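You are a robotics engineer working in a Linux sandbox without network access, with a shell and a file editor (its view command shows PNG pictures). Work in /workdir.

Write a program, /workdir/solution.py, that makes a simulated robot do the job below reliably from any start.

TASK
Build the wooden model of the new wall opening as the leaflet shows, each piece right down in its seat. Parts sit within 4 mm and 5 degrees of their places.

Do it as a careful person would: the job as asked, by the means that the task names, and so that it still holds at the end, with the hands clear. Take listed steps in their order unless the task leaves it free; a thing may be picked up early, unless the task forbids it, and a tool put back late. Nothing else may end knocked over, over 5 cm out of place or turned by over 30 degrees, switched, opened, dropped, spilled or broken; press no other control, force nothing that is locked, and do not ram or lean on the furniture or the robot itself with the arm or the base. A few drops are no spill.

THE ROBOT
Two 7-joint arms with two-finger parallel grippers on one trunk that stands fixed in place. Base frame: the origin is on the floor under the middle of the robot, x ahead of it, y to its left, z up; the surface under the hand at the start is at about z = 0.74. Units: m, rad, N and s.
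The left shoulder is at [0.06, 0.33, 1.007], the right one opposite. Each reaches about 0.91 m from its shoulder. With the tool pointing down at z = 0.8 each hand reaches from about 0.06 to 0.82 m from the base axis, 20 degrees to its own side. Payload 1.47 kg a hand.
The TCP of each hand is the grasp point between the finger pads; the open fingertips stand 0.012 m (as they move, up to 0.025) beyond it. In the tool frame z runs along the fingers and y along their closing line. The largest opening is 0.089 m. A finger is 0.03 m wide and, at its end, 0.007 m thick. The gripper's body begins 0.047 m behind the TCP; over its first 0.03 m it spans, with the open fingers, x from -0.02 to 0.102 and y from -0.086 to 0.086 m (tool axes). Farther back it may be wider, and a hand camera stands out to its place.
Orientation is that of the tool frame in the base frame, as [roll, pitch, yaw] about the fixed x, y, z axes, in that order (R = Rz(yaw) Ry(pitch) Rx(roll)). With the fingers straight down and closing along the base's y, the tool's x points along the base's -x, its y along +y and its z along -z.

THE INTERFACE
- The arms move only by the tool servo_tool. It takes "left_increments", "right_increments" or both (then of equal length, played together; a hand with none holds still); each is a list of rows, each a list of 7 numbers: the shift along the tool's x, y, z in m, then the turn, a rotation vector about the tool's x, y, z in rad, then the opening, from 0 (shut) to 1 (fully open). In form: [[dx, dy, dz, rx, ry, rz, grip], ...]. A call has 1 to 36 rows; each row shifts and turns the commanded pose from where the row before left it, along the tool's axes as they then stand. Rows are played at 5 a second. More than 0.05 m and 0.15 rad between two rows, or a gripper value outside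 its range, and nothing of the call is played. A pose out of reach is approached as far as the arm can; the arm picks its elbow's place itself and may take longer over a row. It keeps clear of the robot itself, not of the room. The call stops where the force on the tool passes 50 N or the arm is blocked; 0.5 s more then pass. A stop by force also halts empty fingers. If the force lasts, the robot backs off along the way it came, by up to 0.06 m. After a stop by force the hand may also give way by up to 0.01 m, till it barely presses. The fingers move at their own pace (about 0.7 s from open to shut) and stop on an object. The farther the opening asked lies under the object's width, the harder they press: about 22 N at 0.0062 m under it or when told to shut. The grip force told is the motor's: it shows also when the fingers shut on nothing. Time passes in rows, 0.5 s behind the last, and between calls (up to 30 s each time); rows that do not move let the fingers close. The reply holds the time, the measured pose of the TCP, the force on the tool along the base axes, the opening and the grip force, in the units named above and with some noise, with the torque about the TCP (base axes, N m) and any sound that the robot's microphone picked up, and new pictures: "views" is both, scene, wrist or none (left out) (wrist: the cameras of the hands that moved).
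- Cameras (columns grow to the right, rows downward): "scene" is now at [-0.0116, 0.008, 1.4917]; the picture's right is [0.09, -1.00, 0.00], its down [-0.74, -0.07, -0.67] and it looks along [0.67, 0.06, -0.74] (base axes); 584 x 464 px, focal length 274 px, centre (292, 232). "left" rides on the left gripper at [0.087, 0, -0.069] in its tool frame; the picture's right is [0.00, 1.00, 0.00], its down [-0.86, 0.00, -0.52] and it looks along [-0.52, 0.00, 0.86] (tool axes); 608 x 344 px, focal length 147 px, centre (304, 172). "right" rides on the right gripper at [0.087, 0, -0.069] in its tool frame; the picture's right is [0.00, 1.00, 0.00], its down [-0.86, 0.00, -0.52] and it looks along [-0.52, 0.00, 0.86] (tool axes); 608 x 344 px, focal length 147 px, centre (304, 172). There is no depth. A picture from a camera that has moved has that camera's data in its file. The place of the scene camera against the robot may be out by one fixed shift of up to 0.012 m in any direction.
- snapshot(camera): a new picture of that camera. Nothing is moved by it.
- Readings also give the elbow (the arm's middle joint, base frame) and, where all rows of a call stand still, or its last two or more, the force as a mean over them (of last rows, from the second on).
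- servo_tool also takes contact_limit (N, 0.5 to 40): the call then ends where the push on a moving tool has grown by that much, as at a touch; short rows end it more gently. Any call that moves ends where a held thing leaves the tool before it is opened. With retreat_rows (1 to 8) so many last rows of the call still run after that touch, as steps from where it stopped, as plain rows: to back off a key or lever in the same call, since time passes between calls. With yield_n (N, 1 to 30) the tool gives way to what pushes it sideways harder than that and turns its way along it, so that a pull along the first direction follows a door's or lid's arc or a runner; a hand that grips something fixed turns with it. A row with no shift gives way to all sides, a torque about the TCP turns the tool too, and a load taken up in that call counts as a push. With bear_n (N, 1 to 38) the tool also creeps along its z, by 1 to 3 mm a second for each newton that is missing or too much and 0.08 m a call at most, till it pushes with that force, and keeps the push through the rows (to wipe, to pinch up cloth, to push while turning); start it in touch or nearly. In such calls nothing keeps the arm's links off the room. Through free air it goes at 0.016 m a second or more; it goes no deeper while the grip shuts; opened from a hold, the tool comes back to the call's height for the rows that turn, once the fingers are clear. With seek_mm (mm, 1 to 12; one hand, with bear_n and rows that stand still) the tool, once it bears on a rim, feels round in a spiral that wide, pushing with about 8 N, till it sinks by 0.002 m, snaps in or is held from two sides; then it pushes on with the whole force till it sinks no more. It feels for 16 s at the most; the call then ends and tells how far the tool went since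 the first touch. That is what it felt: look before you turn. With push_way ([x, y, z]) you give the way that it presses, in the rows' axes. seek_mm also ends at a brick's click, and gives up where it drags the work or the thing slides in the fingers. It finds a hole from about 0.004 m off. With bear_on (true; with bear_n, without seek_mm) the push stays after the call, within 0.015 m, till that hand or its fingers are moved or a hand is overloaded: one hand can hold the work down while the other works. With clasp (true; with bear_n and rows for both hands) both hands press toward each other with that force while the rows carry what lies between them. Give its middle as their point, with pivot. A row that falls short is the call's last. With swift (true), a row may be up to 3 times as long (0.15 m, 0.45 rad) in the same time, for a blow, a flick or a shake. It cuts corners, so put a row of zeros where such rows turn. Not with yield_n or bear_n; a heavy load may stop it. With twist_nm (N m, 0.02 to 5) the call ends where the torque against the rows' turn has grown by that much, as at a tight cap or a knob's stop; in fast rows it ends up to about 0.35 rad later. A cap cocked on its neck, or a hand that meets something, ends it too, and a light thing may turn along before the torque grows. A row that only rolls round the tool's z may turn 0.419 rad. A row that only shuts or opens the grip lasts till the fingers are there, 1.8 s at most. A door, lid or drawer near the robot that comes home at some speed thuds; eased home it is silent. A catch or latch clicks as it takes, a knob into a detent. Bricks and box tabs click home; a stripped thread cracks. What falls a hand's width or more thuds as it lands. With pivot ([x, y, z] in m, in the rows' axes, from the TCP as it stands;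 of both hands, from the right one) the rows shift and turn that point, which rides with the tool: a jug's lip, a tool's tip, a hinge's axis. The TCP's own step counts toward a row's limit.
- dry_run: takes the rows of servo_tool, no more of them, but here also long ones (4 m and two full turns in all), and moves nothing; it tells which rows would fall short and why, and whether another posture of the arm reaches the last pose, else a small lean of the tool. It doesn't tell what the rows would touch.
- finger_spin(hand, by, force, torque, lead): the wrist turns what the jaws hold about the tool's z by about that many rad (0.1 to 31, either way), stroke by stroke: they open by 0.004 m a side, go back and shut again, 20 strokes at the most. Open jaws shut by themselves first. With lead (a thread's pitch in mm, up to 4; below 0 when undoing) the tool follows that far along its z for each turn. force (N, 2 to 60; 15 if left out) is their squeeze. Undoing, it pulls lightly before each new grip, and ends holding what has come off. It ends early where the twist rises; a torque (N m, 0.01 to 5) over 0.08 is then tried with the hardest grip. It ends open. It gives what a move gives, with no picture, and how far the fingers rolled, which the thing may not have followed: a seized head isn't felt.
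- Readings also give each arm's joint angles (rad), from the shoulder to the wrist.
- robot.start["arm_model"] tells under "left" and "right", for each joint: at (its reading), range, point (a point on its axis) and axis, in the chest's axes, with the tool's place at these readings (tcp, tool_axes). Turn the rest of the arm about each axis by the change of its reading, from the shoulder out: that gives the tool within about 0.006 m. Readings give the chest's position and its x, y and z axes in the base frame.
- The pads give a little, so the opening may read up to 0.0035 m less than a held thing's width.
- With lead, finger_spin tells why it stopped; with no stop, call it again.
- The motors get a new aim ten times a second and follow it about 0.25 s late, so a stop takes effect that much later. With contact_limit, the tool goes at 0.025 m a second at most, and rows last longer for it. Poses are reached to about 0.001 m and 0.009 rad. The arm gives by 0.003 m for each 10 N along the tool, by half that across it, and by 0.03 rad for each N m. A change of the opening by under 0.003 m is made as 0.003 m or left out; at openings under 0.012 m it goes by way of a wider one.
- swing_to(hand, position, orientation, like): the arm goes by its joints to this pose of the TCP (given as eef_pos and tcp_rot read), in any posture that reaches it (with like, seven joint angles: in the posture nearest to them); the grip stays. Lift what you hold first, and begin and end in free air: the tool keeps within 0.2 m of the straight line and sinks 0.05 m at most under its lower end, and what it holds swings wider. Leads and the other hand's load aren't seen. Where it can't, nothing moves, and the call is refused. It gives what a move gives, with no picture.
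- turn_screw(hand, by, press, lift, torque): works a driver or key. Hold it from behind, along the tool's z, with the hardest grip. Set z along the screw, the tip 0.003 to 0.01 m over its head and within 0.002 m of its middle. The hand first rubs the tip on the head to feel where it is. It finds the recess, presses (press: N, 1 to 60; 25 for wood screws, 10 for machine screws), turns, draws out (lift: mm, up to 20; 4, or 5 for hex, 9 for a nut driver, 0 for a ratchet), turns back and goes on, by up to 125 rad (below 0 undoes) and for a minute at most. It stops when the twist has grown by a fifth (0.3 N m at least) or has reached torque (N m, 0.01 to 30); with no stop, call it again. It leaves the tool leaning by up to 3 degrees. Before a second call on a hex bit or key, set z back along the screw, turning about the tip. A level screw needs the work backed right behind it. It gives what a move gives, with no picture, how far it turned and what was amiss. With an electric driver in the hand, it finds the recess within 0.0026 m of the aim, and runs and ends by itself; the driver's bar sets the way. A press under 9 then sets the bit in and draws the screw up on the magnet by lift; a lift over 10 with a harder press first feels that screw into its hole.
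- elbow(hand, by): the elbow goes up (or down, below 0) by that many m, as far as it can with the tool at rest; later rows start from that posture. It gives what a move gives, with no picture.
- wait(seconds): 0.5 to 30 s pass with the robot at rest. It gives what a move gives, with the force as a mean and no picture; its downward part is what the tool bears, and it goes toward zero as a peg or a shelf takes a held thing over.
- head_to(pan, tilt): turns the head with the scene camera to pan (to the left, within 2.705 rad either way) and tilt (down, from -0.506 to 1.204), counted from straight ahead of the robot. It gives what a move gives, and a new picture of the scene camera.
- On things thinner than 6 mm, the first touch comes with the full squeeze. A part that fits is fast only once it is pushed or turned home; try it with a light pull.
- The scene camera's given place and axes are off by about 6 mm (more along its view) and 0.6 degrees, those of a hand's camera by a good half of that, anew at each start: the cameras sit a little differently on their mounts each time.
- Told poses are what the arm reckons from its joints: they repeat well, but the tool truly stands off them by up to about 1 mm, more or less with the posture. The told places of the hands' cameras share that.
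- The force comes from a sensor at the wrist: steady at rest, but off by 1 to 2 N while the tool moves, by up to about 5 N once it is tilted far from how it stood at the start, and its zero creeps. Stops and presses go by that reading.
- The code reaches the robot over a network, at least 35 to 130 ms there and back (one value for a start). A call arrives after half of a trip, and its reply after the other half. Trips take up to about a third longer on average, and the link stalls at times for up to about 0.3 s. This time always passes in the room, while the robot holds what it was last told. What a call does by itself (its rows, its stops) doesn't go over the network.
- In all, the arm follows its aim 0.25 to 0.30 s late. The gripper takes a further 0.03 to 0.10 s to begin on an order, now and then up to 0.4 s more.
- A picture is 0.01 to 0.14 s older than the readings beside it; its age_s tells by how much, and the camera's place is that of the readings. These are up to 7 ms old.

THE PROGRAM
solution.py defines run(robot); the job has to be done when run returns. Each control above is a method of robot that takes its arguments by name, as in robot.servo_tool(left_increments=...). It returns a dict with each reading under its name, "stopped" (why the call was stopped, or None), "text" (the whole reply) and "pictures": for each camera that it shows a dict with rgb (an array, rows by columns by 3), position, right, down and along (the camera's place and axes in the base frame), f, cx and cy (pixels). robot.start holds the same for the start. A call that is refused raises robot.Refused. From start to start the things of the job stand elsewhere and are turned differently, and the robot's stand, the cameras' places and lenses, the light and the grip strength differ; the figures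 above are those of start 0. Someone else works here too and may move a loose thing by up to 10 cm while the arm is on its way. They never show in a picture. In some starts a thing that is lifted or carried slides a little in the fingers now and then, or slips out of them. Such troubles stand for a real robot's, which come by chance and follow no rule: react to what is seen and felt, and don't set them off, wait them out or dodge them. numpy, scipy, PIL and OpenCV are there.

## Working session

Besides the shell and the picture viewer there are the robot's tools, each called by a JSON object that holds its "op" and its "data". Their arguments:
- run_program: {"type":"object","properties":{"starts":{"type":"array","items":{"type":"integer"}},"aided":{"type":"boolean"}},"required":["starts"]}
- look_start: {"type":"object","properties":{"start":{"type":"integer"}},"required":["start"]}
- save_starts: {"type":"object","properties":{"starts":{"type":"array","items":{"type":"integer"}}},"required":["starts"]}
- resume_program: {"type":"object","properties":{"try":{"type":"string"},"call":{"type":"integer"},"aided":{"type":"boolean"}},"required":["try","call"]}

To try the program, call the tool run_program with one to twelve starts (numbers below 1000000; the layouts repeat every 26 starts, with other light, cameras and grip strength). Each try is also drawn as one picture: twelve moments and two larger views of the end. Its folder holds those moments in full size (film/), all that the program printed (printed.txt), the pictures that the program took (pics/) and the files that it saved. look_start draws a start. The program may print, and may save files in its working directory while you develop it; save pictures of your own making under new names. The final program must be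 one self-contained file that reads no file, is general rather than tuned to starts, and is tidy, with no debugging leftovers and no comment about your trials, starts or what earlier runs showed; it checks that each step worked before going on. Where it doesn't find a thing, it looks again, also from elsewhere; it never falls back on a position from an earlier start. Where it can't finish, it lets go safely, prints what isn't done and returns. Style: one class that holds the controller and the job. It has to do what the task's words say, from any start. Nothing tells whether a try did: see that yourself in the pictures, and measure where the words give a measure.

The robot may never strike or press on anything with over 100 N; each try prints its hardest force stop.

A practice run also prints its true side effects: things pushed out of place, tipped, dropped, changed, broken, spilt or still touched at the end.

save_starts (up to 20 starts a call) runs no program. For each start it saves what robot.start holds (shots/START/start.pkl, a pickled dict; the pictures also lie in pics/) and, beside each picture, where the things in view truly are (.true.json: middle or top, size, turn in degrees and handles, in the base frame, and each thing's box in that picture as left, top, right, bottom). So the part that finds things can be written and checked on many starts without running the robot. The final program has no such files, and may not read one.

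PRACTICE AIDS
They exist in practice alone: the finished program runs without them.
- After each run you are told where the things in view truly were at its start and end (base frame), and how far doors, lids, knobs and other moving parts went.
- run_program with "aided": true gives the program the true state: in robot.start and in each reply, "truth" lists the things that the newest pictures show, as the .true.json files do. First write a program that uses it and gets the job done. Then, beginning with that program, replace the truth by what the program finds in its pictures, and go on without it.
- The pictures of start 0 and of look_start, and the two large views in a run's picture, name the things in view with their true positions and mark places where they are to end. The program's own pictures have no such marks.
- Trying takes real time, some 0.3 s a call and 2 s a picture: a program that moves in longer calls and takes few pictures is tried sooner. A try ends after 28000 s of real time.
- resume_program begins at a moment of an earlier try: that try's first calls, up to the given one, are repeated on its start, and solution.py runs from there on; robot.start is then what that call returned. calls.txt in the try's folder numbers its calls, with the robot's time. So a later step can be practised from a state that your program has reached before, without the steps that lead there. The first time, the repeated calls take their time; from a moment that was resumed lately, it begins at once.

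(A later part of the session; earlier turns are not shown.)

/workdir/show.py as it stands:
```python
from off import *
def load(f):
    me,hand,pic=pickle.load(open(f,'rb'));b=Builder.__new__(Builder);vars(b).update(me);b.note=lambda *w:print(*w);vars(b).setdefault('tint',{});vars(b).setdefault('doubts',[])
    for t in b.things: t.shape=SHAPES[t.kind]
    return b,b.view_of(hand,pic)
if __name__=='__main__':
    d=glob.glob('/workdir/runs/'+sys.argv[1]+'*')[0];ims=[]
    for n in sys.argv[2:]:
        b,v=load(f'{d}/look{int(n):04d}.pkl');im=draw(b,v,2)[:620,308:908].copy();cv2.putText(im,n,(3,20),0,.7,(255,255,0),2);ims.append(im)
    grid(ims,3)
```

```bash
cd /workdir && cat src/e_plan.py
```

```text
    # ---- planning

    def seat_frame(self, seat):
        return self.frame(self.base) @ seat.local

    def seat_frames(self, seat):
        frame = self.seat_frame(seat)
        return [frame] if seat.kind == "plate" else [frame, frame @ HALF_TURN]

    def next_seat(self, kind):
        return next((seat for seat in self.seats if seat.kind == kind and seat.piece is None), None)

    def loose(self):
        return [thing for thing in self.of_kind(*SPECS) if thing.parent is None]

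    def spare(self, kind):
        return [piece for piece in self.of_kind(kind) if piece.seat is None]

    def stray(self, piece):
        """Whether a piece lies askew or on a wrong face."""
        return piece.parent is None and piece.local[2, 2] < 0.97

    def stray_grips(self, piece):
        """Ways to take a stray piece: the fingers shut level, across its length, and come as low as they can."""
        frame, outer, obstacles = self.frame(piece), piece.shape, self.obstacles([piece])
        axis, body, result = frame[:3, outer.along], self.solids([(frame, outer.boxes)]), []
        for flip, share, tilt in itertools.product((0, 1), np.linspace(-1, 1, 9), (-0.25, 0.0, 0.25, 0.5, 0.75)):
            along = share * (outer.size[outer.along] / 2 - 0.004)
            point = apply(frame, outer.middle) + along * axis
            tool = tool_pose(point, math.atan2(axis[1], axis[0]) + flip * math.pi, tilt)
            sides = apply(inverse(tool), apply(frame, outer.corners))[:, 1]
            width = round(float(np.ptp(sides)), 3)
            tool = tool @ pose((0.0, (sides.max() + sides.min()) / 2, -fingertip(width)))
            opening = width + PICK_GAP * 0.75
            for depth in np.arange(0.012, -0.016 * abs(math.sin(tilt)), -0.0015):
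                balls = carried(raised(tool, -depth), hand_balls(opening))
                if min(self.gaps(balls, obstacles).min(), (balls[:, 2] - balls[:, 3]).min() - self.table) > 0.0021:
                    if min(self.gaps(carried(raised(tool, height), HAND_BODY), body).min() for height in (-depth, 0.04, 0.08)) > 0.004:
                        result.append(Record(cost=100 * (0.012 - depth) + 10 * abs(along) + 2 * (abs(share) == 1), proper=False, width=width,
                                             tool=inverse(frame) @ raised(tool, -depth), swing=np.eye(4), opening=opening))
                    break
        return sorted(result, key=lambda grip: grip.cost)

    def grips(self, piece, far):
        return self.stray_grips(piece) if self.stray(piece) else grips_for(piece.kind, far)

    def stance_cost(self, hand, tool, heights, opening, obstacles):
        """What it costs to come straight down on a tool pose from these heights."""
        tools = [raised(tool, height) for height in heights]
        cost = max(self.strain(hand, each) for each in tools)
        if cost < math.inf:
            room = self.clearance(hand, tools, hand_balls(opening), obstacles, table=False)
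            arm_room = self.gaps(self.posture(hand, tools[0]).balls, obstacles).min()
            cost += math.inf if room < 0.002 else 100 * max(0.0, 0.012 - room) + 120 * max(0.0, 0.045 - arm_room)
        return cost

    def pick_pose(self, piece, grip):
        return self.frame(piece) @ grip.swing @ grip.tool

    def pick_cost(self, hand, piece, grip, obstacles):
        tool = self.pick_pose(piece, grip)
        cost = self.stance_cost(hand, tool, (0.0, 0.025, 0.05), grip.opening, obstacles)
        if cost < math.inf and piece.parent is None:
            swung = carried(self.frame(piece) @ grip.swing, piece.shape.balls)
            way_in = [self.within_reach(hand, tool, tool[2, 3] + height) for height in (0.1, 0.15, 0.2, 0.26)]
            cost += 150 * max(0.0, 0.015 - self.clearance(hand, way_in, hand_balls(grip.opening), obstacles))
            cost += math.inf if abs(yaw_of(grip.swing)) > 0.1 and self.gaps(swung, obstacles).min() < 0.008 else 0.0
        return cost + 2 * sum(each == hand and np.abs(tried - tool).max() < 0.012 for each, tried in self.tried)

    def place_cost(self, hand, kind, tool, width, obstacles):
        return self.stance_cost(hand, tool, (0.0, 0.025, SPECS[kind].depth + 0.025), width + PLACE_GAP, obstacles)

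    def seating(self, hand, seat, grip, obstacles):
        """The cost and the frame of the better way round to put a piece in a seat, with the tool there on the piece."""
        return min(((self.place_cost(hand, seat.kind, frame @ grip, SPECS[seat.kind].width, obstacles), frame)
                    for frame in self.seat_frames(seat)), key=lambda entry: entry[0])

    def best_transfer(self, piece, goals, far=False, pick=True):
        """The cheapest hand and grip to take a piece (if pick) and bring it to one of the goal frames (if any)."""
        obstacles, best = self.obstacles([piece]), Record(cost=math.inf)
        for grip in self.grips(piece, far) if pick else grips_for(piece.kind, far):
            if grip.cost > best.cost or (goals and not grip.proper):
                break
            for hand in HANDS:
                cost = grip.cost + (self.pick_cost(hand, piece, grip, obstacles) if pick else 0.0)
                for goal in goals or [None]:
                    total = cost
                    if goal is not None and cost < best.cost:
                        total += self.place_cost(hand, piece.kind, goal @ grip.tool, grip.width, obstacles)
                    if total < best.cost:
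                        best = Record(cost=total, hand=hand, piece=piece, grip=grip, goal=goal)
        return best

    def plan_for(self, seat):
        """The best piece and grip for a seat. A piece that can't go there in one move is first to be laid elsewhere."""
        plans = [self.best_transfer(piece, self.seat_frames(seat)) for piece in self.spare(seat.kind)] + [Record(cost=math.inf)]
        for piece in self.spare(seat.kind) if min(plan.cost for plan in plans) > DETOUR else ():
            if seat.kind not in STUDS or self.stray(piece):
                cost = self.best_transfer(piece, [], far=True).cost + self.best_transfer(piece, self.seat_frames(seat), pick=False).cost
                plans.append(Record(cost=DETOUR + cost, piece=piece, goal=None))
        return min(plans, key=lambda plan: plan.cost)

    def rehearse(self, stand, cleared=()):
        """Thinks the build through with the model at that stand: its cost, and the pieces to fetch beforehand."""
        kept = [(thing, thing.parent, thing.local, thing.seat) for thing in self.things]
        self.base.local = stand
        for piece in cleared:
            piece.local = raised(piece.local, -2.0)
        cost, fetch = 0.0, []
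        for seat in self.seats:
            if seat.piece is None:
                piece = next((piece for piece in cleared if piece.kind == seat.kind and piece.seat is None), None)
                plan = self.best_transfer(piece, self.seat_frames(seat), pick=False) if piece else self.plan_for(seat)
                cost += min(plan.cost, HOPELESS)
                if plan.cost < math.inf:
                    fetch += [plan.piece] * (plan.goal is None)
                    plan.piece.parent, plan.piece.local, plan.piece.seat = self.base, seat.local, seat
        for thing, *state in kept:
            thing.parent, thing.local, thing.seat = state
        return cost, fetch

    def footprint(self, thing):
        return apply(self.frame(thing), thing.shape.points)[:, :2]

    def room_along(self, way, points):
        """For each shift of the model on its way, how far its floor stays from these points on the table."""
        offsets = (points - self.base.local[:2, 3] - way[:, None, :2]) @ self.base.local[:2, :2]
        return np.linalg.norm(np.maximum(np.abs(offsets) - self.base.shape.high[:2], 0.0), axis=2).min(1)

    def ways_to(self, shift):
        """The straight way for the model and those round a corner, as shifts a short step apart."""
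        for corner in (shift / 2, shift * (1, 0, 0), shift * (1, 0.5, 0), shift * (0, 1, 0)):
            legs = [np.linspace(start, end, 2 + int(np.linalg.norm(end - start) / 0.025))
                    for start, end in ((np.zeros(3), corner), (corner, shift))]
            yield np.concatenate([legs[0], legs[1][1:]])

    def approaches(self, piece):
        """The cheapest picks of a piece if the model were not there, each with the balls that the arm then fills."""
        obstacles, result = self.obstacles([piece, self.base]), []
        for grip, hand in itertools.product(self.grips(piece, True), HANDS):
            cost = grip.cost + self.pick_cost(hand, piece, grip, obstacles)
            if cost < math.inf:
                tool = self.pick_pose(piece, grip)
                tools = [self.within_reach(hand, tool, tool[2, 3] + height) for height in (0.0, 0.07, 0.15, 0.23)]
                result.append((cost, self.placed(hand, tools, hand_balls(grip.opening)[::3])))
        return sorted(result, key=lambda entry: entry[0])[:25]

    def awkwardness(self, stand, approaches):
        """A quick guess at how hard the build is with the model at that stand."""
        frame, cost = self.anchor(None) @ stand, 0.0
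        nearer = min(HANDS, key=lambda hand: abs(self.shoulder[hand][1] - self.rack.local[1, 3]))
        for seat in self.seats:
            tools = [raised(frame @ seat.local @ grip.tool, SPECS[seat.kind].depth + 0.025) for grip in grips_for(seat.kind, False)[:6]]
            stretches = [self.posture(hand, tool).stretch for hand in ([nearer] if seat.kind in STUDS else HANDS) for tool in tools]
            cost += 30 * max(0.0, min(stretches) - 0.58) * (seat.piece is None)
        model = self.solids([(frame, self.base.shape.boxes)])
        for picks in approaches:
            cost += min([HOPELESS] + [price + 300 * max(0.0, 0.02 - self.gaps(balls, model).min()) for price, balls in picks])
        return cost

    def choose_stand(self):
        """A way to slide the model so that every piece is easily reached, with the pieces that lie in that way."""
        here = self.base.local
        best = Record(cost=self.rehearse(here)[0], way=None, cleared=[])
        reach = [(piece, self.best_transfer(piece, [], far=True).cost) for piece in self.loose()]
        hard = [piece for piece, cost in reach if cost > 1.5]
        self.note("stand here", best.cost, len(hard))
        if best.cost < 12 and not hard:
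            return best
        approaches = [self.approaches(piece) for piece in hard]
        best.cost += 3 * DETOUR * any(cost == math.inf and self.approaches(piece) for piece, cost in reach)
        fixed = np.concatenate([self.clutter] + [self.footprint(thing) for thing in self.of_kind("rack", "leaflet")])
        options = []
        for x, y in itertools.product(np.arange(0.35, 0.71, 0.035), np.arange(-0.245, 0.25, 0.035)):
            shift, choices = np.r_[(x, y) - here[:2, 3], 0.0], []
            for way in self.ways_to(shift) if np.linalg.norm(shift) > 0.04 else ():
                lengths = np.r_[0.0, np.cumsum(np.linalg.norm(np.diff(way, axis=0), axis=1))]
                room = self.room_along(way, fixed)
                if (room >= np.minimum(0.025, room[0] - 0.003 + 0.1 * lengths)).all():
                    rooms = [self.room_along(way, self.footprint(piece)) for piece, _ in reach]
                    cleared = [entry for entry, room in zip(reach, rooms) if room[1:].min() < min(0.02, room[0]) or room[-1] < 0.03]
                    effort = DETOUR + 10 * lengths[-1] + sum(DETOUR + cost for _, cost in cleared)
                    choices.append(Record(way=way, cleared=[piece for piece, _ in cleared], effort=effort))
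            option = min(choices, key=lambda each: each.effort, default=None)
            if option and option.effort < best.cost:
                option.guess = option.effort + self.awkwardness(shifted(here, shift), approaches)
                options.append(option)
        for rank, option in enumerate(sorted(options, key=lambda each: each.guess)[:40]):
            if rank > 5 and option.guess + 3 * DETOUR > best.cost:
                break
            option.cost = option.effort + self.rehearse(shifted(here, option.way[-1]), option.cleared)[0]
            self.note("stand", (here[:3, 3] + option.way[-1])[:2], len(option.cleared), option.guess, option.cost)
            if option.cost < best.cost:
                best = option
        return best

    def bare_places(self, piece, way=None, rest=np.eye(4)):
        """Frames for a piece laid on the table in that rest, clear of the model's way, the handiest first."""
        obstacles, places = self.obstacles([piece]), []
        for x, y, yaw in itertools.product(np.arange(0.27, 0.62, 0.04), np.arange(-0.48, 0.52, 0.04), np.arange(4) * math.pi / 4):
            place = flat_pose(x, y, self.table, yaw)
            balls = carried(place @ rest, piece.shape.balls)
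            room = self.gaps(balls, obstacles).min()
            if way is not None:
                room = min(room, self.room_along(way, balls[:, :2]).min() - 0.02)
            if room > 0.035 and np.linalg.norm(balls[::3, None, :2] - self.clutter, axis=2).min(initial=1.0) > 0.04:
                span = min(abs(np.linalg.norm(place[:2, 3] - self.shoulder[hand][:2]) - 0.42) for hand in HANDS)
                places.append((3 * span + 10 * max(0.0, 0.09 - room) + 0.5 * distance(place, self.frame(piece)), place))
        return [place for _, place in sorted(places, key=lambda entry: entry[0])]

    def plan_stowing(self, piece, way=None):
        """A transfer of a piece to a bare place on the table from which it is easily taken."""
        easiest, seat = self.best_transfer(piece, [], far=True).cost, self.next_seat(piece.kind)
        if easiest == math.inf:
            raise Trouble("the %s is out of reach" % piece.kind)
        parent, here, stand = piece.parent, piece.local, self.base.local
        plans = [Record(cost=math.inf)]
        for frame in self.bare_places(piece, way)[:80]:
            self.attach(piece, None, frame)
            self.base.local = stand if way is None else shifted(stand, way[-1])
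            onward = self.best_transfer(piece, self.seat_frames(seat)).cost - self.best_transfer(piece, self.seat_frames(seat), pick=False).cost
            piece.parent, piece.local, self.base.local = parent, here, stand
            if onward < DETOUR - 1:
                plans.append(self.best_transfer(piece, [frame, frame @ HALF_TURN], far=True))
                plans[-1].cost += onward
                if plans[-1].cost < easiest + 0.7 or len(plans) > 12:
                    break
        best = min(plans, key=lambda plan: plan.cost)
        if best.cost == math.inf:
            raise Trouble("no room on the table for the %s" % piece.kind)
        return best

    def plan_laying(self, hand, piece, way=None):
        """A frame on a bare place, if possible within reach of both hands, to lay a held piece down however it is held."""
        x, _, z = piece.local[:3, piece.shape.along]
        tilt = (math.atan2(z, x) + 0.7) % math.pi - 0.7
        tool = tool_pose((0.0, 0.0, 0.0), 0.0, min(max(tilt, -0.25), 0.9))
        middle, hand_itself = apply(tool @ piece.local, piece.shape.middle), carried(tool, hand_balls(self.state[hand + "_opening"]))
        lowest = min(apply(tool @ piece.local, piece.shape.corners)[:, 2].min(), (hand_itself[:, 2] - hand_itself[:, 3]).min())
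        rest, obstacles, options = pose((-middle[0], -middle[1], -lowest)) @ tool @ piece.local, self.obstacles(), []
        for rank, place in enumerate(self.bare_places(piece, way, rest)):
            for frame in (place @ rest, place @ HALF_TURN @ rest):
                tool = frame @ inverse(piece.local)
                cost = 0.003 * rank + self.stance_cost(hand, tool, (0.0, 0.05, 0.1), self.state[hand + "_opening"] + PICK_GAP, obstacles)
                options.append((cost + min(2.0, self.strain(OTHER[hand], tool)), frame))
        cost, frame = min(options, key=lambda option: option[0], default=(math.inf, None))
        if cost == math.inf:
            raise Trouble("no room on the table for the %s" % piece.kind)
        return frame

    def plan_handover(self, giver, piece, local, width):
        """A meeting of the hands in mid-air at which the other one gets a proper grip on a piece that the giver holds so."""
        taker, seat, obstacles = OTHER[giver], self.next_seat(piece.kind), self.obstacles([piece])
        giving, best = hand_balls(width + PLACE_GAP), Record(cost=math.inf)
        loaded = np.concatenate([giving, carried(local, piece.shape.balls)])
        for grip, turn in itertools.product(grips_for(piece.kind, False), symmetries(piece.kind)):
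            second = local @ turn @ grip.tool
            if grip.cost > best.cost or not -0.75 < second[2, 2] < 0.55:
                continue
            taking = np.concatenate([carried(second @ pose((0.0, 0.0, -back)), hand_balls(grip.opening)) for back in (0.0, 0.025)])
            room = (np.linalg.norm(taking[:, None, :3] - giving[:, :3], axis=2) - taking[:, 3:] - giving[:, 3]).min()
            if room < 0.004:
                continue
            onward = self.seating(taker, seat, grip.tool, obstacles)[0]
            cost = grip.cost + 100 * max(0.0, 0.012 - room) + (onward if piece.kind in STUDS else min(onward, DETOUR))
            side, up = (vector / np.linalg.norm(vector) for vector in ((second[:3, 2] - (0, 0, 1)) * SIDE[giver], -second[:3, 2] - (0, 0, 1)))
            for place in MEETING_PLACES if cost < best.cost else ():
                tool = place @ pose(matrix=[np.cross(side, up), side, up]) @ pose(-second[:3, 3] / 2)
                total = cost + place[2, 3] + self.strain(giver, tool) + self.strain(taker, tool @ second)
                if total < best.cost and self.clearance(giver, [tool], np.concatenate([loaded, taking]), obstacles) > 0.05:
                    best = Record(cost=total, giver=giver, piece=piece, turn=turn, grip=grip, tool=tool)
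        return best

    def plan_rescue(self, piece):
        """The pick of a stray piece from which it is best handed over."""
        obstacles, best = self.obstacles([piece]), Record(cost=math.inf)
        picks = [Record(cost=grip.cost + self.pick_cost(hand, piece, grip, obstacles), hand=hand, piece=piece, grip=grip)
                 for grip in self.stray_grips(piece) for hand in HANDS]
        for pick in sorted(picks, key=lambda each: each.cost)[:60]:
            if pick.cost + 1.0 < best.cost:
                pick.cost += min(3 * DETOUR, self.plan_handover(pick.hand, piece, inverse(pick.grip.tool), pick.grip.width).cost)
                best = min(best, pick, key=lambda each: each.cost)
        return best

    def plan_pull(self, way):
        """A grip on the wall's top from which a hand can pull the model along its way, or the first part of it."""
        frame, best = self.frame(self.base), Record(cost=math.inf)
        obstacles = self.solids([(self.frame(thing), thing.shape.boxes) for thing in self.things if thing is not self.base])
        rolls = (0.0, 0.15, 0.3, 0.45) if way[1] @ frame[:3, 1] < 0 else (0.0,)
        for along, flip, tilt, roll in itertools.product(np.linspace(-0.14, 0.14, 9), (0, 1), (0.0, 0.2, 0.4, 0.6), rolls):
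            place = (along, 0.069, 0.238 - (0.005 if roll else 0.018))
            tool = frame @ tool_pose(place, flip * math.pi, tilt, roll * (1 - 2 * flip))
            for hand, stroke in itertools.product(HANDS, [way[:4]] if roll or abs(along) > 0.08 else [way, way[:len(way) // 2 + 1]]):
                cost = 100 * along ** 2 + tilt + 6 * roll + 2 * (len(stroke) < len(way))
                if cost < best.cost:
                    cost += self.stance_cost(hand, tool, (0.0, 0.03, 0.065), 0.06, obstacles)
                if cost < best.cost:
                    cost += max(self.stance_cost(hand, shifted(tool, shift), (0.0, 0.065), 0.06, obstacles) for shift in stroke[::-2])
                if cost < best.cost:
                    best = Record(cost=cost, hand=hand, grip=inverse(frame) @ tool, stroke=stroke, roll=roll)
        if best.cost == math.inf:
            raise Trouble("the model is out of reach")
        return best
```

```bash
cd /workdir && sed -n 1,250p src/f_job.py
```

```text
    # ---- finding things

    def lookouts(self, hand):
        """Tool poses high over the bench; their differing headings also show how the camera sits on the hand."""
        side = SIDE[hand]
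        return [tool_pose((x, y * side, z), heading * side, tilt) for x, y, z, heading, tilt in
                ((0.42, 0.27, 1.10, 0.0, 0.54), (0.74, 0.18, 1.10, -0.25, 0.6), (0.56, 0.04, 1.09, -1.9, 0.3), (0.50, 0.14, 1.09, 1.35, 0.3))]

    def view_from(self, hand, tool, slack=0.0):
        self.use(hand)
        self.travel(hand, tool, slack)
        return self.look(hand)

    def bench_views(self):
        return [self.view_from(hand, tool, slack=0.1) for hand in HANDS for tool in self.lookouts(hand)]

    def views_round(self, point, radius=0.15):
        """Pictures straight down from four sides of a point."""
        stops = []
        for offset in np.array([(-1, 0), (0, 1), (1, 0), (0, -1)]) * radius:
            x, y = np.clip(point[:2] + offset, (0.28, -0.6), (0.9, 0.6))
            hand = HANDS[int(y < 0 if abs(y) > 0.12 else point[1] < 0)]
            stops.append((hand, self.within_reach(hand, tool_pose((x - 0.04, y, 0.0), self.bearing(hand, (x, y)), 0.55), 1.07)))
        return [self.view_from(hand, tool, slack=0.1) for hand, tool in sorted(stops, key=lambda stop: stop[0])]

    def survey(self):
        self.things = []
        for hand in HANDS:
            self.move(hand, raised(self.aim[hand], max(0.0, 1.12 - self.aim[hand][2, 3])))
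        views = self.bench_views()
        if not self.take_stock(views) and not self.take_stock(views + self.views_round(np.array([0.6, -0.1]), 0.25)):
            raise Trouble("the model or the rack of studs can't be found")

    def take_stock(self, views):
        """Finds the things on the bench and how the cameras sit; tells whether the model and the rack are there."""
        self.things = []
        self.base = self.discover(views, "base", least=0.35)
        if self.base:
            self.fit(views, [self.base], ON_TABLE, (4, 3, 2), calibrate=True)
        self.rack = self.base and self.discover(views, "rack", least=0.45)
        if not self.rack:
            return False
        for kind in ("leaflet", "plate", "header") + ("joist",) * len(NOTCHES):
            self.discover(views, kind)
        self.fit(views, self.of_kind("base", "rack", "plate", "header", "joist"), ON_TABLE, (2, 2, 1.5, 1.5), calibrate=True)
        self.tint = {hand: np.median([view.tint for view in views if view.hand == hand], axis=0) for hand in HANDS}
        xs, ys = np.arange(*BENCH[:2], 0.01), np.arange(*BENCH[2:], 0.01)
        bare = cv2.blur(self.plan_view(views, "table", 0.0, xs, ys, unseen=1.0), (3, 3))
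        bare[:, :3] = bare[0] = bare[-1] = 0.0
        rows, columns = np.nonzero(bare[::2, ::2] < 0.3)
        balls = np.c_[xs[2 * columns], ys[2 * rows], np.full(len(rows), self.table), np.zeros(len(rows))]
        self.clutter = balls[self.gaps(balls, self.obstacles()) > 0.04, :2]
        self.note("survey", self.mount)
        return True

    def missing(self):
        return [kind for kind in SPECS for _ in range(sum(seat.kind == kind for seat in self.seats) - len(self.of_kind(kind)))]

    def hunt(self):
        """Looks for the pieces that are missing: round where one was last seen, then over the whole bench."""
        views, hint, self.last_seen = [], self.last_seen, None
        if hint is not None and self.missing():
            views = self.views_round(hint)
            self.find_missing(views, np.repeat(hint[:2], 2) + (-0.3, 0.3, -0.3, 0.3))
        if self.missing():
            views += self.bench_views()
            self.find_missing(views, BENCH)
        for place in ((0.75, 0.25), (0.75, -0.25), (0.4, 0.35), (0.4, -0.35)):
            if self.missing():
                self.find_missing(self.views_round(np.array(place)), np.repeat(place, 2) + (-0.3, 0.3, -0.3, 0.3))

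    def find_missing(self, views, area):
        for piece in self.loose():
            match, count = self.paint_match(views, piece)
            if count > 40 and match < 0.2:
                self.forget(piece)
        for kind in self.missing():
            piece = self.locate(views, kind, area)
            if piece and self.sits(piece, self.seat_frame(self.next_seat(kind))):
                self.seat_piece(piece, self.next_seat(kind))
            for slot in self.free_slots(kind) if piece else ():
                if self.sits(piece, self.frame(self.rack) @ slot):
                    piece.parent, piece.local = self.rack, slot

    def sits(self, piece, frame):
        """Whether a piece is at a frame, or turned from there in a way that makes no difference."""
        change = min((inverse(frame) @ self.frame(piece) @ turn for turn in symmetries(piece.kind)), key=lambda each: -each.trace())
        miss = apply(change, piece.shape.middle) - piece.shape.middle
        self.note("sits", piece.kind, (miss * 1000).round(1), (rotvec(change[:3, :3]) * 1000).round(0))
        return np.linalg.norm(miss) < 0.004 and abs(miss[2]) < 0.003 and angle_between(change, np.eye(4)) < 0.07

    def seat_piece(self, piece, seat):
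        piece.parent, piece.local, piece.seat, seat.piece = self.base, seat.local, seat, piece

    def find_again(self, thing):
        """Searches for the model or the rack from all round; a piece is hunted for later."""
        if thing.kind in SPECS:
            self.lose(thing)
            return
        views = self.views_round(self.frame(thing)[:3, 3])
        if not self.search(views, thing, near=True, least=0.45) and not self.search(views + self.bench_views(), thing, least=0.45):
            raise Trouble("the %s can't be found" % thing.kind)

    def confirm(self, view, thing):
        """Refines the place of a thing that rests on something. If it is no longer there, finds it and gives False."""
        before, stray = thing.local, self.stray(thing)
        fitter = functools.partial(self.settle, [view], thing, paint=thing.kind in SPECS and not stray)
        near, far = fitter(before, (2, 1.5)), fitter(before)
        best = far if far.quality > near.quality + 0.05 else near
        if best.quality < 0.75 and thing.kind in PATTERNS and not stray:
            thing.local = before
            rivals = [fitter(rival.local) for rival in self.matches([view], thing, near=True)]
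            best = max([best] + [rival for rival in rivals if rival.quality > best.quality + 0.1], key=lambda each: each.merit)
        if best.quality < 0.8 or thing.kind == "plate":
            best = self.polish(thing, best, fitter)
        self.note("confirm", thing.kind, near.quality, far.quality, best.quality, (best.local - before)[:2, 3] * 1000, round(wrap(yaw_of(best.local) - yaw_of(before)) * 1000))
        moved = np.abs(apply(best.local, thing.shape.corners) - apply(before, thing.shape.corners)).max() > 0.012
        if best.quality > (0.7 if moved else 0.55):
            thing.local = best.local
            return not moved
        # What has been found at the same place again from all round is there, whatever this one picture shows.
        thing.local, middle = before, apply(before, thing.shape.middle)
        if any(np.linalg.norm(middle - doubted) < 0.005 for doubted in self.doubts):
            return True
        self.doubts = self.doubts[-1:] + [middle]
        self.find_again(thing)
        return False

    def refine_seated(self, views, piece, play=1.0):
        """Fits a piece that stands in another, within the play that it has there."""
        leeway = np.array([5e-4, 5e-4, 3e-4, 0.01, 0.01, 0.02] if piece.kind in STUDS else [0.002, 0.002, 0.001, 0.01, 0.005, 0.01])
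        before = piece.local
        result = self.fit(views, [piece], play * leeway)
        self.note("refine", piece.kind, *result, ((inverse(before) @ piece.local)[:3, 3] * 1000).round(1), (rotvec((inverse(before) @ piece.local)[:3, :3]) * 1000).round(0))
        return result

    def looks_seated(self, views, seat, least):
        """Whether a seat's piece is right down in it, unless the pictures clearly speak against that."""
        if seat.kind == "plate":
            fitter = functools.partial(self.settle, views, seat.piece, reaches=(2, 1.5))
            self.polish(seat.piece, fitter(seat.local), fitter)
        support, count = self.refine_seated(views, seat.piece, play=2.0)
        result = (least - support) * count < 5 and (count < 30 or self.sits(seat.piece, self.seat_frame(seat)))
        seat.piece.local = seat.local
        return result

    def inspect(self, seats, point):
        """Looks at these seats from four sides of a point; a piece that isn't in its seat has to be found anew."""
        views = self.views_round(point)
        if not self.confirm(views[-1], self.base):
            views = self.views_round(self.frame(self.base)[:3, 3])
        self.fit(views, [self.base], ON_TABLE)
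        wrong = [seat for seat in seats if not self.looks_seated(views, seat, 0.48)]
        for seat in wrong:
            self.lose(seat.piece)
        if wrong:
            raise Trouble("the %s is not down in its seat" % wrong[0].kind)

    # ---- handling

    def take(self, plan):
        """Picks a piece up. Gives False if it was not where the plan had it."""
        hand, piece, grip = plan.hand, plan.piece, plan.grip
        self.note("take", piece.kind, hand, plan.cost, math.acos(min(1, -self.pick_pose(piece, grip)[2, 2])), yaw_of(grip.swing), grip.tool[:3, 3])
        self.tried.append((hand, self.pick_pose(piece, grip)))
        self.use(hand)
        self.opening[hand] = grip.opening
        hover = raised(self.pick_pose(piece, grip), 0.05)
        self.straighten(hand, hover)
        view = self.view_from(hand, hover)
        if not self.confirm(view, piece.parent or piece):
            return False
        if piece.parent:
            self.refine_seated([view], piece)
        self.close_on(hand, piece, grip, np.array([0.0, 0.0, 1.0]))
        self.tried.pop()
        stopped = self.move(hand, raised(self.aim[hand], 0.035), step=0.005, contact_limit=8)
        if stopped:
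            raise Trouble("the %s did not come up: %s" % (piece.kind, stopped))
        return True

    def close_on(self, hand, piece, grip, side):
        """Comes at a piece from that side and shuts the fingers on it."""
        target = self.pick_pose(piece, grip)
        aim = self.aim[hand] @ inverse(self.tool(hand)) @ target
        if self.move(hand, shifted(aim, 0.045 * side), shifted(aim, 0.002 * side), step=0.005, contact_limit=6):
            self.move(hand, shifted(self.aim[hand], 0.001 * side))
        else:
            self.steer(hand, target, PADS[None], 0.002 if piece.parent is None else 0.0008)
        if distance(self.tool(hand), target) > 0.005:
            raise Trouble("the fingers met something")
        self.set_fingers(hand, 0.0)
        self.note("shut", self.state[hand + "_opening"] * 1000, self.force(hand))
        if not (grip.width - 0.004 if grip.proper else 0.006) < self.state[hand + "_opening"] < grip.width + 0.004:
            if piece.parent not in HANDS:
                self.lose(piece)
            raise Trouble("the fingers missed the %s" % piece.kind)
        self.clasp(hand, piece, grip)

    def clasp(self, hand, piece, grip):
        """The pads square a piece and centre it between them."""
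        local = inverse(self.tool(hand)) @ self.frame(piece)
        fitting = np.flatnonzero(np.abs(piece.shape.size - self.state[hand + "_opening"]) < 0.004)
        if len(fitting):
            across = max(local[:3, fitting].T, key=lambda axis: abs(axis[1]))
            local = turned(PADS, alignment(across, np.array([0.0, 1.0, 0.0]))) @ local
        sides = apply(local, piece.shape.corners)[:, 1]
        local[1, 3] -= (sides.max() + sides.min()) / 2
        piece.parent, piece.local, piece.proper, piece.misses = hand, local, grip.proper, 0

    def hand_over(self, plan):
        giver, taker, piece, grip = plan.giver, OTHER[plan.giver], plan.piece, plan.grip
        self.note("hand over", plan.cost, plan.tool[:3, 2:].T, grip.tool[:3, 3])
        piece.local = piece.local @ plan.turn
        self.use(giver)
        self.travel(giver, plan.tool)
        self.opening[taker] = grip.opening
        self.travel(taker, self.pick_pose(piece, grip) @ pose((0.0, 0.0, -0.055)))
        before = piece.local
        seen = self.settle([self.look(taker)], piece, before, leeway=ANYHOW / 4, paint=False)
        self.note("seen", seen.quality, (inverse(before) @ piece.local)[:3, 3] * 1000, rotvec((inverse(before) @ piece.local)[:3, :3]) * 1000)
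        if seen.quality < 0.5:
            piece.local = before
            raise Trouble("the %s is not in the %s hand as it should be" % (piece.kind, giver))
        self.close_on(taker, piece, grip, -self.tool(taker)[:3, 2])
        self.draw_back(giver)
        self.park(giver)

    def draw_back(self, hand):
        """Opens an empty hand a little and backs it out along its fingers."""
        if self.opening[hand] == 0:
            self.set_fingers(hand, self.state[hand + "_opening"] + PLACE_GAP)
        self.move(hand, self.aim[hand] @ pose((0.0, 0.0, -0.05)), step=0.005, contact_limit=10)

    def check_grip(self, hand, piece):
        """Shows a held piece to the other hand's camera, which sees from the side how it has turned and slid across its length."""
        other, side, before = OTHER[hand], SIDE[hand], piece.local
        self.use(hand)
        self.travel(hand, tool_pose((0.43, 0.09 * side, 1.23), 0.0, 0.3), slack=0.03)
        self.travel(other, tool_pose((0.43, -0.09 * side, 1.17), side * math.pi / 2, 1.1), slack=0.03)
        view = self.look(other)
        self.park(other)
        turns = np.arange(-0.25, 0.26, 0.008 / np.abs(apply(before, piece.shape.corners) - PADS).max())
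        slides = [pose((x, 0, z)) @ turned(PADS, (0, turn, 0)) for x in (-0.008, 0.0, 0.008) for z in (0.0, 0.008) for turn in turns]
        ways = [np.eye(4)] if piece.proper or piece.kind not in ("header", "plate") else rolls(piece.kind, math.pi / 2)
        fits = [self.settle([view], piece, slide @ before @ way, (4, 3, 2, 1.5), BETWEEN_PADS, paint=False) for slide in slides for way in ways]
        best = max(fits, key=lambda each: each.merit)
        axis = best.local[:3, piece.shape.along]
        along = (apply(best.local, piece.shape.middle) - apply(before, piece.shape.middle)) @ axis
        piece.local = shifted(best.local, -along * axis) if best.quality > 0.5 else before
```

```bash
cd /workdir && sed -n 251,500p src/f_job.py
```

```text
        self.note("grip", best.quality, best.merit, round(along * 1000, 1), (apply(piece.local, self.key_points(piece)) - apply(before, self.key_points(piece))).round(4).ravel() * 1000, (rotvec((best.local @ inverse(before))[:3, :3]) * 1000).round(0))

    def key_points(self, piece):
        """The points of a piece that meet its seat first."""
        if piece.kind in STUDS:
            return np.zeros((1, 3))
        end = np.eye(3)[piece.shape.along] * piece.shape.high
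        return np.array([end, -end])

    def height_over(self, piece, goal):
        return self.frame(piece)[2, 3] - goal[2, 3]

    def lower(self, hand, piece, goal, level, force, aside=(0.0, 0.0, 0.0)):
        """Lowers a held piece to a level over its goal, or till it pushes with that force; gives the height left."""
        target = raised(shifted(self.aim[hand], aside), level - self.height_over(piece, goal))
        stopped = self.move(hand, target, step=0.00125, contact_limit=force)
        self.note("down", round(self.height_over(piece, goal) * 1000, 1), self.force(hand), bool(stopped))
        return self.height_over(piece, goal)

    def lift(self, hand, piece, goal, level):
        self.move(hand, raised(self.aim[hand], level - self.height_over(piece, goal)), step=0.004, contact_limit=12)

    def release(self, hand, piece):
        self.attach(piece, None, self.frame(piece))
        self.set_fingers(hand, self.state[hand + "_opening"] + PLACE_GAP)
        self.move(hand, raised(self.aim[hand], 0.05), step=0.015)

    def put_down(self, hand, piece, frame):
        self.note("put down", frame[:3, 3])
        self.use(hand)
        self.travel(hand, raised(frame, 0.03) @ inverse(piece.local))
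        if not self.move(hand, raised(frame, 0.005) @ inverse(piece.local), step=0.005, contact_limit=3.5):
            self.lower(hand, piece, frame, -0.002, 5)
        self.release(hand, piece)
        self.attach(piece, None, frame)
        self.rest(piece)
        if abs(piece.local[2, piece.shape.along]) > 0.02:
            self.lose(piece)
        else:
            self.confirm(self.look(hand), piece)

    def stow(self, piece, way=None):
        """Lays a piece elsewhere on the table. Gives False if it was not where it was thought to be."""
        plan = self.best_transfer(piece, [], far=True) if self.stray(piece) else self.plan_stowing(piece, way)
        if plan.cost == math.inf:
            raise Trouble("the %s is out of reach" % piece.kind)
        if not self.take(plan):
            return False
        self.put_down(plan.hand, piece, self.plan_laying(plan.hand, piece, way) if plan.goal is None else plan.goal)
        return not self.missing()

    def pull(self, way):
        """Slides the model over the table by its wall, bearing part of its weight so that it doesn't tip."""
        plan = self.plan_pull(way)
        hand = plan.hand
        self.note("pull", hand, plan.cost, plan.grip[:3, 3], plan.roll, plan.stroke[-1])
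        self.use(hand)
        self.opening[hand] = 0.06
        hover = raised(self.frame(self.base) @ plan.grip, 0.065)
        self.straighten(hand, hover)
        if not self.confirm(self.view_from(hand, hover), self.base):
            return
        if self.move(hand, self.frame(self.base) @ plan.grip, step=0.005, contact_limit=6):
            raise Trouble("the fingers met the wall")
        unloaded, start = self.force(hand)[2], self.tool(hand)
        self.set_fingers(hand, 0.0)
        for shift in [np.zeros(3)] * 3 + list(np.diff(plan.stroke, axis=0)):
            lift = np.clip(((4.0 if plan.roll else 8.5) - unloaded + self.force(hand)[2]) / 3000, -0.003, 0.003)
            stopped = self.move(hand, shifted(self.aim[hand], shift + (0.0, 0.0, lift)), step=0.007)
            self.note("  drag", self.force(hand), self.state[hand + "_torque"], self.state[hand + "_opening"] * 1000, (self.tool(hand) - start)[:3, 3] * 1000)
            if stopped or np.linalg.norm(self.force(hand)[:2]) > 16:
                break
        self.base.local = shifted(self.base.local, (self.tool(hand) - start)[:3, 3] * (1, 1, 0))
        self.move(hand, raised(self.aim[hand], start[2, 3] - self.tool(hand)[2, 3]), step=0.002)
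        self.set_fingers(hand, 0.06)
        self.move(hand, raised(self.aim[hand], 0.065), step=0.015)
        self.confirm(self.look(hand), self.base)

    def aim_frame(self, view, seat):
        """Where a piece is to go, given how the pieces that it meets really stand."""
        frame = self.seat_frame(seat)
        shifts = []
        for piece in [each.piece for each in self.seats if each.piece and each.kind == SPECS[seat.kind].meets]:
            nominal = piece.local
            support, _ = self.refine_seated([view], piece)
            point = piece.shape.high * (0, 0, 1) if piece.kind == "long" else apply(inverse(self.frame(self.base) @ nominal), frame[:3, 3])
            shifts += [apply(piece.local, point) - apply(nominal, point)] * (support > 0.5)
            piece.local = nominal
        x, y, _ = np.mean(shifts, axis=0) if shifts else np.zeros(3)
        if seat.kind == "joist":
            return frame @ flat_pose(x / 2, y / 2, 0.0, x / (2 * SHAPES["joist"].high[1]))
        return frame @ pose((x, y, 0.0))

    def probe(self, hand, piece, goal, offset, level):
        """Lowers a piece from a level, this far beside its goal, gently till it has entered; gives the height at which it stops."""
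        depth = SPECS[piece.kind].depth
        entry = raised(shifted(goal, goal[:3, :3] @ offset), level) @ inverse(piece.local)
        if not self.move(hand, self.aim[hand] @ inverse(self.tool(hand)) @ entry, step=0.004, contact_limit=5):
            self.steer(hand, entry, apply(piece.local, self.key_points(piece)))
        height = self.lower(hand, piece, goal, depth - 0.007, 5.5)
        if height > depth - 0.0015:
            return height
        upright = -0.5 * offset[1] * goal[:3, 1] * (piece.kind in STUDS)
        return self.lower(hand, piece, goal, -0.003, 10, upright)

    def feel_in(self, hand, piece, goal):
        """Tries the goal, then a little to each side of it; tells whether the piece is down."""
        depth, heights = SPECS[piece.kind].depth, []
        for offset in PROBES:
            heights.append(self.probe(hand, piece, goal, offset, max([depth] + heights) + 0.004))
            if heights[-1] < min(MOST_SLIDE, 0.35 * depth):
                return True
            self.lift(hand, piece, goal, max([depth] + heights) + 0.009)
        # A piece that has slid down between the pads is home sooner than expected.
        home = min(MOST_SLIDE, 0.8 * depth)
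        deepest = PROBES[np.argmax(np.array(heights) < min(heights) + 0.0015)]
        return min(heights) < home and self.probe(hand, piece, goal, deepest, max([depth] + heights) + 0.004) < home

    def insert(self, hand, piece, seat, frame):
        hover, flip = SPECS[piece.kind].depth + 0.022, inverse(self.seat_frame(seat)) @ frame
        view = self.view_from(hand, raised(frame, hover) @ inverse(piece.local))
        if not self.confirm(view, self.base):
            return
        if self.feel_in(hand, piece, self.aim_frame(view, seat) @ flip):
            self.release(hand, piece)
            self.seat_piece(piece, seat)
            self.check_seat(hand, seat)
        else:
            piece.misses += 1
            self.lift(hand, piece, frame, hover)

    def check_seat(self, hand, seat):
        """Looks from the side at the piece that the hand has just let go, and from all round if that leaves a doubt."""
        tool = self.aim[hand]
        sides = [self.within_reach(hand, shifted(tool, offset * tool[:3, 1]), max(tool[2, 3], 1.05)) for offset in (-0.12, 0.12)]
        view = self.view_from(hand, min(sides, key=lambda side: self.posture(hand, side).stretch), slack=0.05)
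        if not (self.confirm(view, self.base) and self.looks_seated([view], seat, 0.62)):
            self.inspect([seat], self.seat_frame(seat)[:3, 3])

    # ---- the job

    def arrange(self):
        """Does the next thing that brings the model and the pieces within easy reach; gives False if there is none."""
        choice = self.choose_stand()
        pieces = choice.cleared
        if choice.way is None:
            pieces = [each for each in self.rehearse(self.base.local)[1]
                      if not self.stray(each) and self.best_transfer(each, [], far=True).cost < math.inf]
        if not all(self.stow(piece, choice.way) for piece in pieces):
            return True
        if choice.way is not None:
            self.pull(choice.way)
        return choice.way is not None

    def deal_with(self, hand, piece, seat):
        """Puts a held piece into the seat, or else into the other hand or onto the table, to be taken anew."""
        hopeful = piece.misses < (3 if piece.kind in STUDS else 1 + (not piece.proper))
        if hopeful and (piece.misses or not piece.proper):
            self.check_grip(hand, piece)
        if hopeful and piece.proper and piece.kind == seat.kind:
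            cost, frame = self.seating(hand, seat, inverse(piece.local), self.obstacles())
            if cost < math.inf:
                return self.insert(hand, piece, seat, frame)
        if hopeful and not piece.proper:
            plan = self.plan_handover(hand, piece, piece.local, self.state[hand + "_opening"])
            if plan.cost < math.inf:
                return self.hand_over(plan)
        return self.put_down(hand, piece, self.plan_laying(hand, piece))

    def advance(self, seat):
        """Does the next thing that brings a piece nearer to a seat."""
        for hand in HANDS:
            if self.held(hand):
                return self.deal_with(hand, self.held(hand), seat)
        if self.last_seen is not None or not self.spare(seat.kind):
            return self.hunt()
        for piece in self.loose():
            if self.stray(piece) and (piece.kind == seat.kind or piece.kind not in STUDS):
                plan = self.plan_rescue(piece)
                if plan.cost < math.inf:
                    return self.take(plan)
        if self.pulls_left > 0:
            self.pulls_left = self.pulls_left - 1 if self.arrange() else 0
            return None
        plan = self.plan_for(seat)
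        if plan.cost == math.inf:
            self.pulls_left = 3
            raise Trouble("no %s within reach" % seat.kind)
        return self.stow(plan.piece) if plan.goal is None else self.take(plan)

    def work(self):
        if self.rack is None:
            self.survey()
            self.hunt()
        for seat in self.seats:
            for _ in range(STEPS_PER_SEAT):
                if seat.piece is None and self.state["time_s"] < TIME_ALLOWED:
                    self.advance(seat)
            if seat.piece is None:
                raise Trouble("the %s doesn't get to its seat" % seat.kind)
        self.inspect(self.seats, self.frame(self.base)[:3, 3])

    def recover(self):
        """Gets both hands clear of whatever they have met."""
        for hand in sorted(HANDS, key=lambda each: self.held(each) is not None):
            self.aim[hand] = self.tool(hand)
            if self.held(hand):
                self.held(hand).misses += 1
                self.move(hand, raised(self.aim[hand], 0.03), step=0.005, contact_limit=10)
            elif self.clearance(hand, [self.aim[hand]], self.load_balls(hand), self.obstacles(hands=[OTHER[hand]])) < 0.04:
                self.draw_back(hand)

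    def withdraw(self):
        """Lays down what a hand still holds and takes both hands out of the way."""
        for hand in HANDS:
            if self.held(hand):
                self.put_down(hand, self.held(hand), self.plan_laying(hand, self.held(hand)))
        for hand in HANDS:
            self.park(hand)

    def persist(self, task, tries):
        """Does a task, recovering from troubles; tells whether it got done."""
        for attempt in range(tries):
            try:
                if attempt:
                    self.recover()
                task()
                return True
            except (Trouble, self.robot.Refused, ArithmeticError, LookupError, ValueError, cv2.error) as trouble:
                print("Trouble: %s." % trouble)
                self.note("TROUBLE", trouble, "" if isinstance(trouble, Trouble) else __import__("traceback").format_exc())
        return False

    def build(self):
        done = self.persist(self.work, PATIENCE)
        if not self.persist(self.withdraw, 3):
            print("Not done: the hands are not clear.")
        for seat in self.seats:
            if seat.piece is None:
                print("Not done: the %s at %+.0f mm from the model's middle." % (seat.kind, seat.local[0, 3] / MM))
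        print("The model is built." if done else "The model is not finished.")


def run(robot):
    Builder(robot).build()
```

```bash
cd /workdir && export OMP_NUM_THREADS=1 OPENBLAS_NUM_THREADS=1 && cat t32.py && python t32.py '023_*' 2>&1 | cut -c1-260 | head -60
```

```text
# true seat errors (mm, in the model's own frame) from the truth in the last looks
from show import *
A=[]
for d in sorted(glob.glob('runs/'+sys.argv[1])):
    if 'is built' not in open(d+'/printed.txt').read() and '023_start30' not in d: continue
    F=sorted(glob.glob(d+'/look*.pkl'))[-4:];T={}
    for f in F:
        me=pickle.load(open(f,'rb'))[0]
        for t in me['state'].get('truth') or []: T[(t['name'],tuple(t['centre']))]=t
    b,v=load(F[-1]);B=[t for t in T.values() if 'floor' in t['name']][0]
    M=flat_pose(*B['centre'][:2],0.74,yaw_of(b.base.local));E=[]
    for s in b.seats:
        c=apply(s.local,SHAPES[s.kind].middle);L=[apply(inverse(M),t['centre'])-c for t in T.values() if KIND.get(t['name'])==s.kind]
        e=min(L,key=np.linalg.norm)*1000 if L else np.full(3,99.);E.append(e if np.linalg.norm(e)<15 else np.full(3,np.nan))
    E=np.array(E);A.append(E);print(d[5:],'x',' '.join('%4.1f'%x for x in E[:,0]),' maxy %.1f z %.1f all %.1f'%(np.nanmax(abs(E[:,1])),np.nanmax(abs(E[:,2])),np.nanmax(np.linalg.norm(E,axis=1))))
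A=np.array(A);print('mean y',np.nanmean(A[:,:,1],0).round(1));print('mean z',np.nanmean(A[:,:,2],0).round(1))
023_start27 x  0.6  0.5  0.6 -1.5 -2.5 -2.5 -2.5 -2.5  0.6  0.5  0.5  nan  0.0  1.1  1.1  nan  1.1  maxy 2.0 z 0.5 all 2.9
023_start29 x -0.1  0.0 -1.0 -0.0 -0.6 -0.2 -0.6 -0.8 -0.7 -0.4  0.4  nan  nan -0.5 -0.2  0.2  0.4  maxy 1.2 z 0.5 all 1.3
023_start30 x -0.1 -0.2  1.1  0.7  2.4  2.7  3.0  2.0 -0.5  0.1  0.2  0.2  0.3  0.2  nan  nan -0.3  maxy 1.1 z 0.5 all 3.1
023_start31 x -0.1 -0.3  0.9 -0.3  2.8  1.8  2.8  2.7 -0.1 -0.3 -0.2 -0.3 -0.2  nan  nan -0.1 -0.1  maxy 1.3 z 0.5 all 3.1
023_start34 x -0.4 -0.5  0.6 -0.4  1.6  1.6  1.6  1.6 -0.4 -0.5 -0.4  nan  0.1  0.1  0.1 -0.9  0.2  maxy 0.8 z 0.5 all 1.8
023_start36 x  0.4  0.3 -0.4 -0.7 -2.0 -1.7 -2.0 -2.4  0.0 -0.1 -1.0 -0.4  nan -0.6  nan -0.9 -0.4  maxy 0.9 z 0.5 all 2.4
023_start37 x -0.1 -0.2 -0.1 -0.2 -0.1 -0.1 -0.2 -0.2 -0.0 -0.3 -1.2 -0.3 -0.2 -0.2 -1.1  nan  nan  maxy 1.0 z 0.5 all 1.6
023_start42 x  1.3  0.3  1.3 -0.7 -1.7 -1.7 -1.7 -1.7  0.3  0.3  1.3  1.0  nan  nan -0.0  1.0  1.0  maxy 1.8 z 0.5 all 2.0
023_start44 x -0.2 -0.6  0.8  0.4  2.6  2.7  2.6  2.5 -0.0  0.3  0.6 -0.0  0.0  0.2  0.3  nan -0.4  maxy 1.2 z 0.5 all 2.8
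023_start48 x  0.2  0.2  0.3 -0.9 -2.4 -3.0 -2.3 -2.7 -0.3 -0.3 -0.2 -0.2  0.2  0.4 -0.3  nan  nan  maxy 1.4 z 0.5 all 3.1
mean y [-0.3  0.  -0.3 -0.1 -0.2 -0.1 -0.1 -0.  -0.4  0.1 -0.5 -0.2 -0.5  0.  -0.6 -0.3 -0.6]
mean z [-0.  -0.  -0.  -0.   0.  -0.5 -0.5 -0.5 -0.  -0.  -0.2 -0.  -0.  -0.  -0.  -0.  -0. ]
```

```bash
cd /workdir && for s in 36 42 44 27; do echo == $s; awk '/take header/{p=1} p{print} /take short/{if(p)exit}' runs/023_start$s/log.txt | cut -c1-190 | head -50; done
```

```text
== 36
 182  409.9 take header left 0.27 0.20 0.00 [0.   0.   0.03]
 182  409.9 route 1 0.04
 183  412.2 route 1 0.00
 185  417.6 confirm header 0.97 0.97 0.97 [0.896 0.198] 1
 186  420.4 steer [[-0.1, 0.4, -1.6]]
 187  421.6 shut 28.00 [0.6 0.1 0. ]
 188  423.6 route 3 0.00
 190  431.7    truth header 15 held [ 0.8 -0.8 -0.2] tilt 1 dyaw -0.1
 190  431.7 confirm base 0.91 0.92 0.91 [ 1.368 -0.329] -1
 190  431.7 refine long 0.00 0.00 [0. 0. 0.] [0. 0. 0.]
 190  431.7 refine long 0.00 0.00 [0. 0. 0.] [0. 0. 0.]
 191  433.4 steer [[0.2, -0.6, 0.0], [0.6, -0.7, 0.4]]
 192  434.1 steer [[0.1, -0.6, -0.2], [0.5, -0.7, 0.2]]
 193  436.6 down 62.60 [ 0.5  0.  -0.8] False
 195  448.3 down 0.70 [0.1 0.3 3.3] False
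 197  451.2 route 3 0.01
 199  453.8    truth header 15  [ 0.9 -2.6  0.7] tilt 0 dyaw 1.0
 199  453.8 confirm base 0.94 0.94 0.94 [ 0.502 -0.079] 1
 199  453.8 refine header 0.86 144.37 [-2.4 -0.9 -0.7] [-3.  0.  8.]
 199  453.8 sits header [-2.4 -0.9 -0.7] [-3.  0.  8.]
 199  453.8 take short right 0.83 0.10 0.00 [0.    0.    0.053]
== 42
 146  353.1 take header left 0.22 0.20 0.00 [0.   0.   0.03]
 146  353.1 route 1 0.02
 147  356.7 route 1 0.03
 149  363.8 route 1 0.00
 151  366.7    truth base 1  [1.7 0.8 2.3] tilt 0 dyaw 0.3
 151  366.7    truth long 10  [2.2 0.5 2.3] tilt 0 dyaw 0.3
 151  366.7    truth jack 9  [2.1 0.5 2.3] tilt 0 dyaw 0.3
 151  366.7 confirm header 0.78 0.78 0.78 [0.006 0.516] 1
 152  369.7 steer [[-0.7, -0.4, -2.3]]
 153  370.9 shut 27.90 [-0.3 -0.2 -0.3]
 154  372.9 route 3 0.00
 156  380.7    truth header 15 held [ 0.3 -0.7 -0.2] tilt 0 dyaw 0.1
 156  380.7 confirm base 0.96 0.96 0.96 [1.901 0.272] -1
 156  380.7 refine long 0.47 8.00 [ 0. -0. -0.] [ 2.  2. -2.]
 156  380.7 refine long 0.00 0.00 [0. 0. 0.] [0. 0. 0.]
 157  382.4 steer [[0.1, 0.6, 0.4], [-0.8, 0.6, -0.3]]
 158  383.1 steer [[-0.2, 0.1, -0.0], [-0.7, 0.1, -0.4]]
 159  385.5 down 63.50 [ 0.1 -0.4 -0.7] False
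 161  397.7 STOP stopped in row 18 (left hand): touch
 161  397.7 down 2.10 [-0.5 -0.1  0.3] True
 163  400.1 route 1 0.01
 165  402.3    truth header 15  [0.8 2.2 2.2] tilt 0 dyaw 0.4
 165  402.3 confirm base 0.94 0.94 0.94 [-0.069 -0.134] 0
 165  402.3 refine header 0.81 144.48 [-2.6  0.8 -0.3] [-4.  2. -0.]
 165  402.3 sits header [-2.6  0.9 -0.3] [-4.  2. -0.]
 165  402.3 take short right 0.84 0.10 0.00 [0.    0.    0.053]
== 44
 141  353.9 take header left 0.17 0.20 0.00 [0.   0.   0.03]
 141  353.9 route 1 0.02
 142  357.5 route 1 0.00
 144  361.6 confirm header 0.97 0.97 0.97 [0.09  0.428] 0
 145  364.3 steer [[-0.8, 0.2, -2.0]]
 146  365.4 shut 27.90 [-0.4 -0.1  0.6]
 147  367.4 route 3 0.00
 149  372.1    truth header 15 held [-0.1  0.3 -0. ] tilt 0 dyaw 0.2
 149  372.1 confirm base 0.93 0.94 0.93 [0.778 0.598] -2
 149  372.1 refine long 0.60 6.00 [ 0.1  0.  -0. ] [-1.  6. -0.]
 149  372.1 refine long 0.00 0.00 [0. 0. 0.] [0. 0. 0.]
 150  373.6 steer [[-0.6, -0.3, 1.0], [-0.6, -0.3, 0.6]]
 151  374.4 steer [[0.6, -0.5, 0.3], [0.6, -0.5, -0.1]]
 152  376.8 down 63.40 [-0.1  0.  -0.4] False
 154  388.6 down -0.50 [-0.3  1.   4.6] False
 156  391.4 route 1 0.00
 158  393.5 confirm base 0.97 0.97 0.97 [-0.203 -0.176] 0
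 158  393.5 refine header 0.95 145.14 [ 2.6  1.2 -0.2] [-4. -2. -2.]
 158  393.5 sits header [ 2.5  1.2 -0.2] [-4. -2. -2.]
 158  393.5 take short right 0.82 0.10 0.00 [0.    0.    0.053]
== 27
  99  246.3 take header left 1.61 0.40 0.00 [-0.022  0.     0.032]
  99  246.3 route 1 0.05
 100  250.2 route 1 0.05
 102  253.1 route 1 0.00
 104  255.9 confirm header 0.97 0.97 0.97 [0.406 0.965] 2
 105  258.7 steer [[0.2, 0.5, -1.5]]
 106  259.9 shut 28.10 [ 0.4  0.4 -0.4]
 107  261.9 route 3 0.00
 109  268.7    truth header 15 held [-0.1 -0.4 -0.4] tilt 0 dyaw -0.0
 109  268.7 confirm base 0.88 0.97 0.97 [-0.976  1.892] 0
 109  268.7 refine long 0.00 0.00 [0. 0. 0.] [0. 0. 0.]
 109  268.7 refine long 0.00 0.00 [0. 0. 0.] [0. 0. 0.]
 110  270.3 steer [[0.4, 0.3, 0.4], [-0.0, 0.3, 0.5]]
 111  272.8 down 62.90 [-0.4  0.3  0.3] False
 113  284.6 down 0.40 [-0.5 -0.2  2.4] False
 115  287.4 route 1 0.01
 117  290.3 confirm base 0.96 0.96 0.96 [-0.064 -0.185] 1
 117  290.3 refine header 0.90 139.50 [-2.9 -0.2 -1.1] [-9. -2. -3.]
 117  290.3 sits header [-2.9 -0.1 -1.1] [-9. -2. -3.]
 117  290.3 take short right 0.78 0.10 0.00 [0.    0.    0.053]
```

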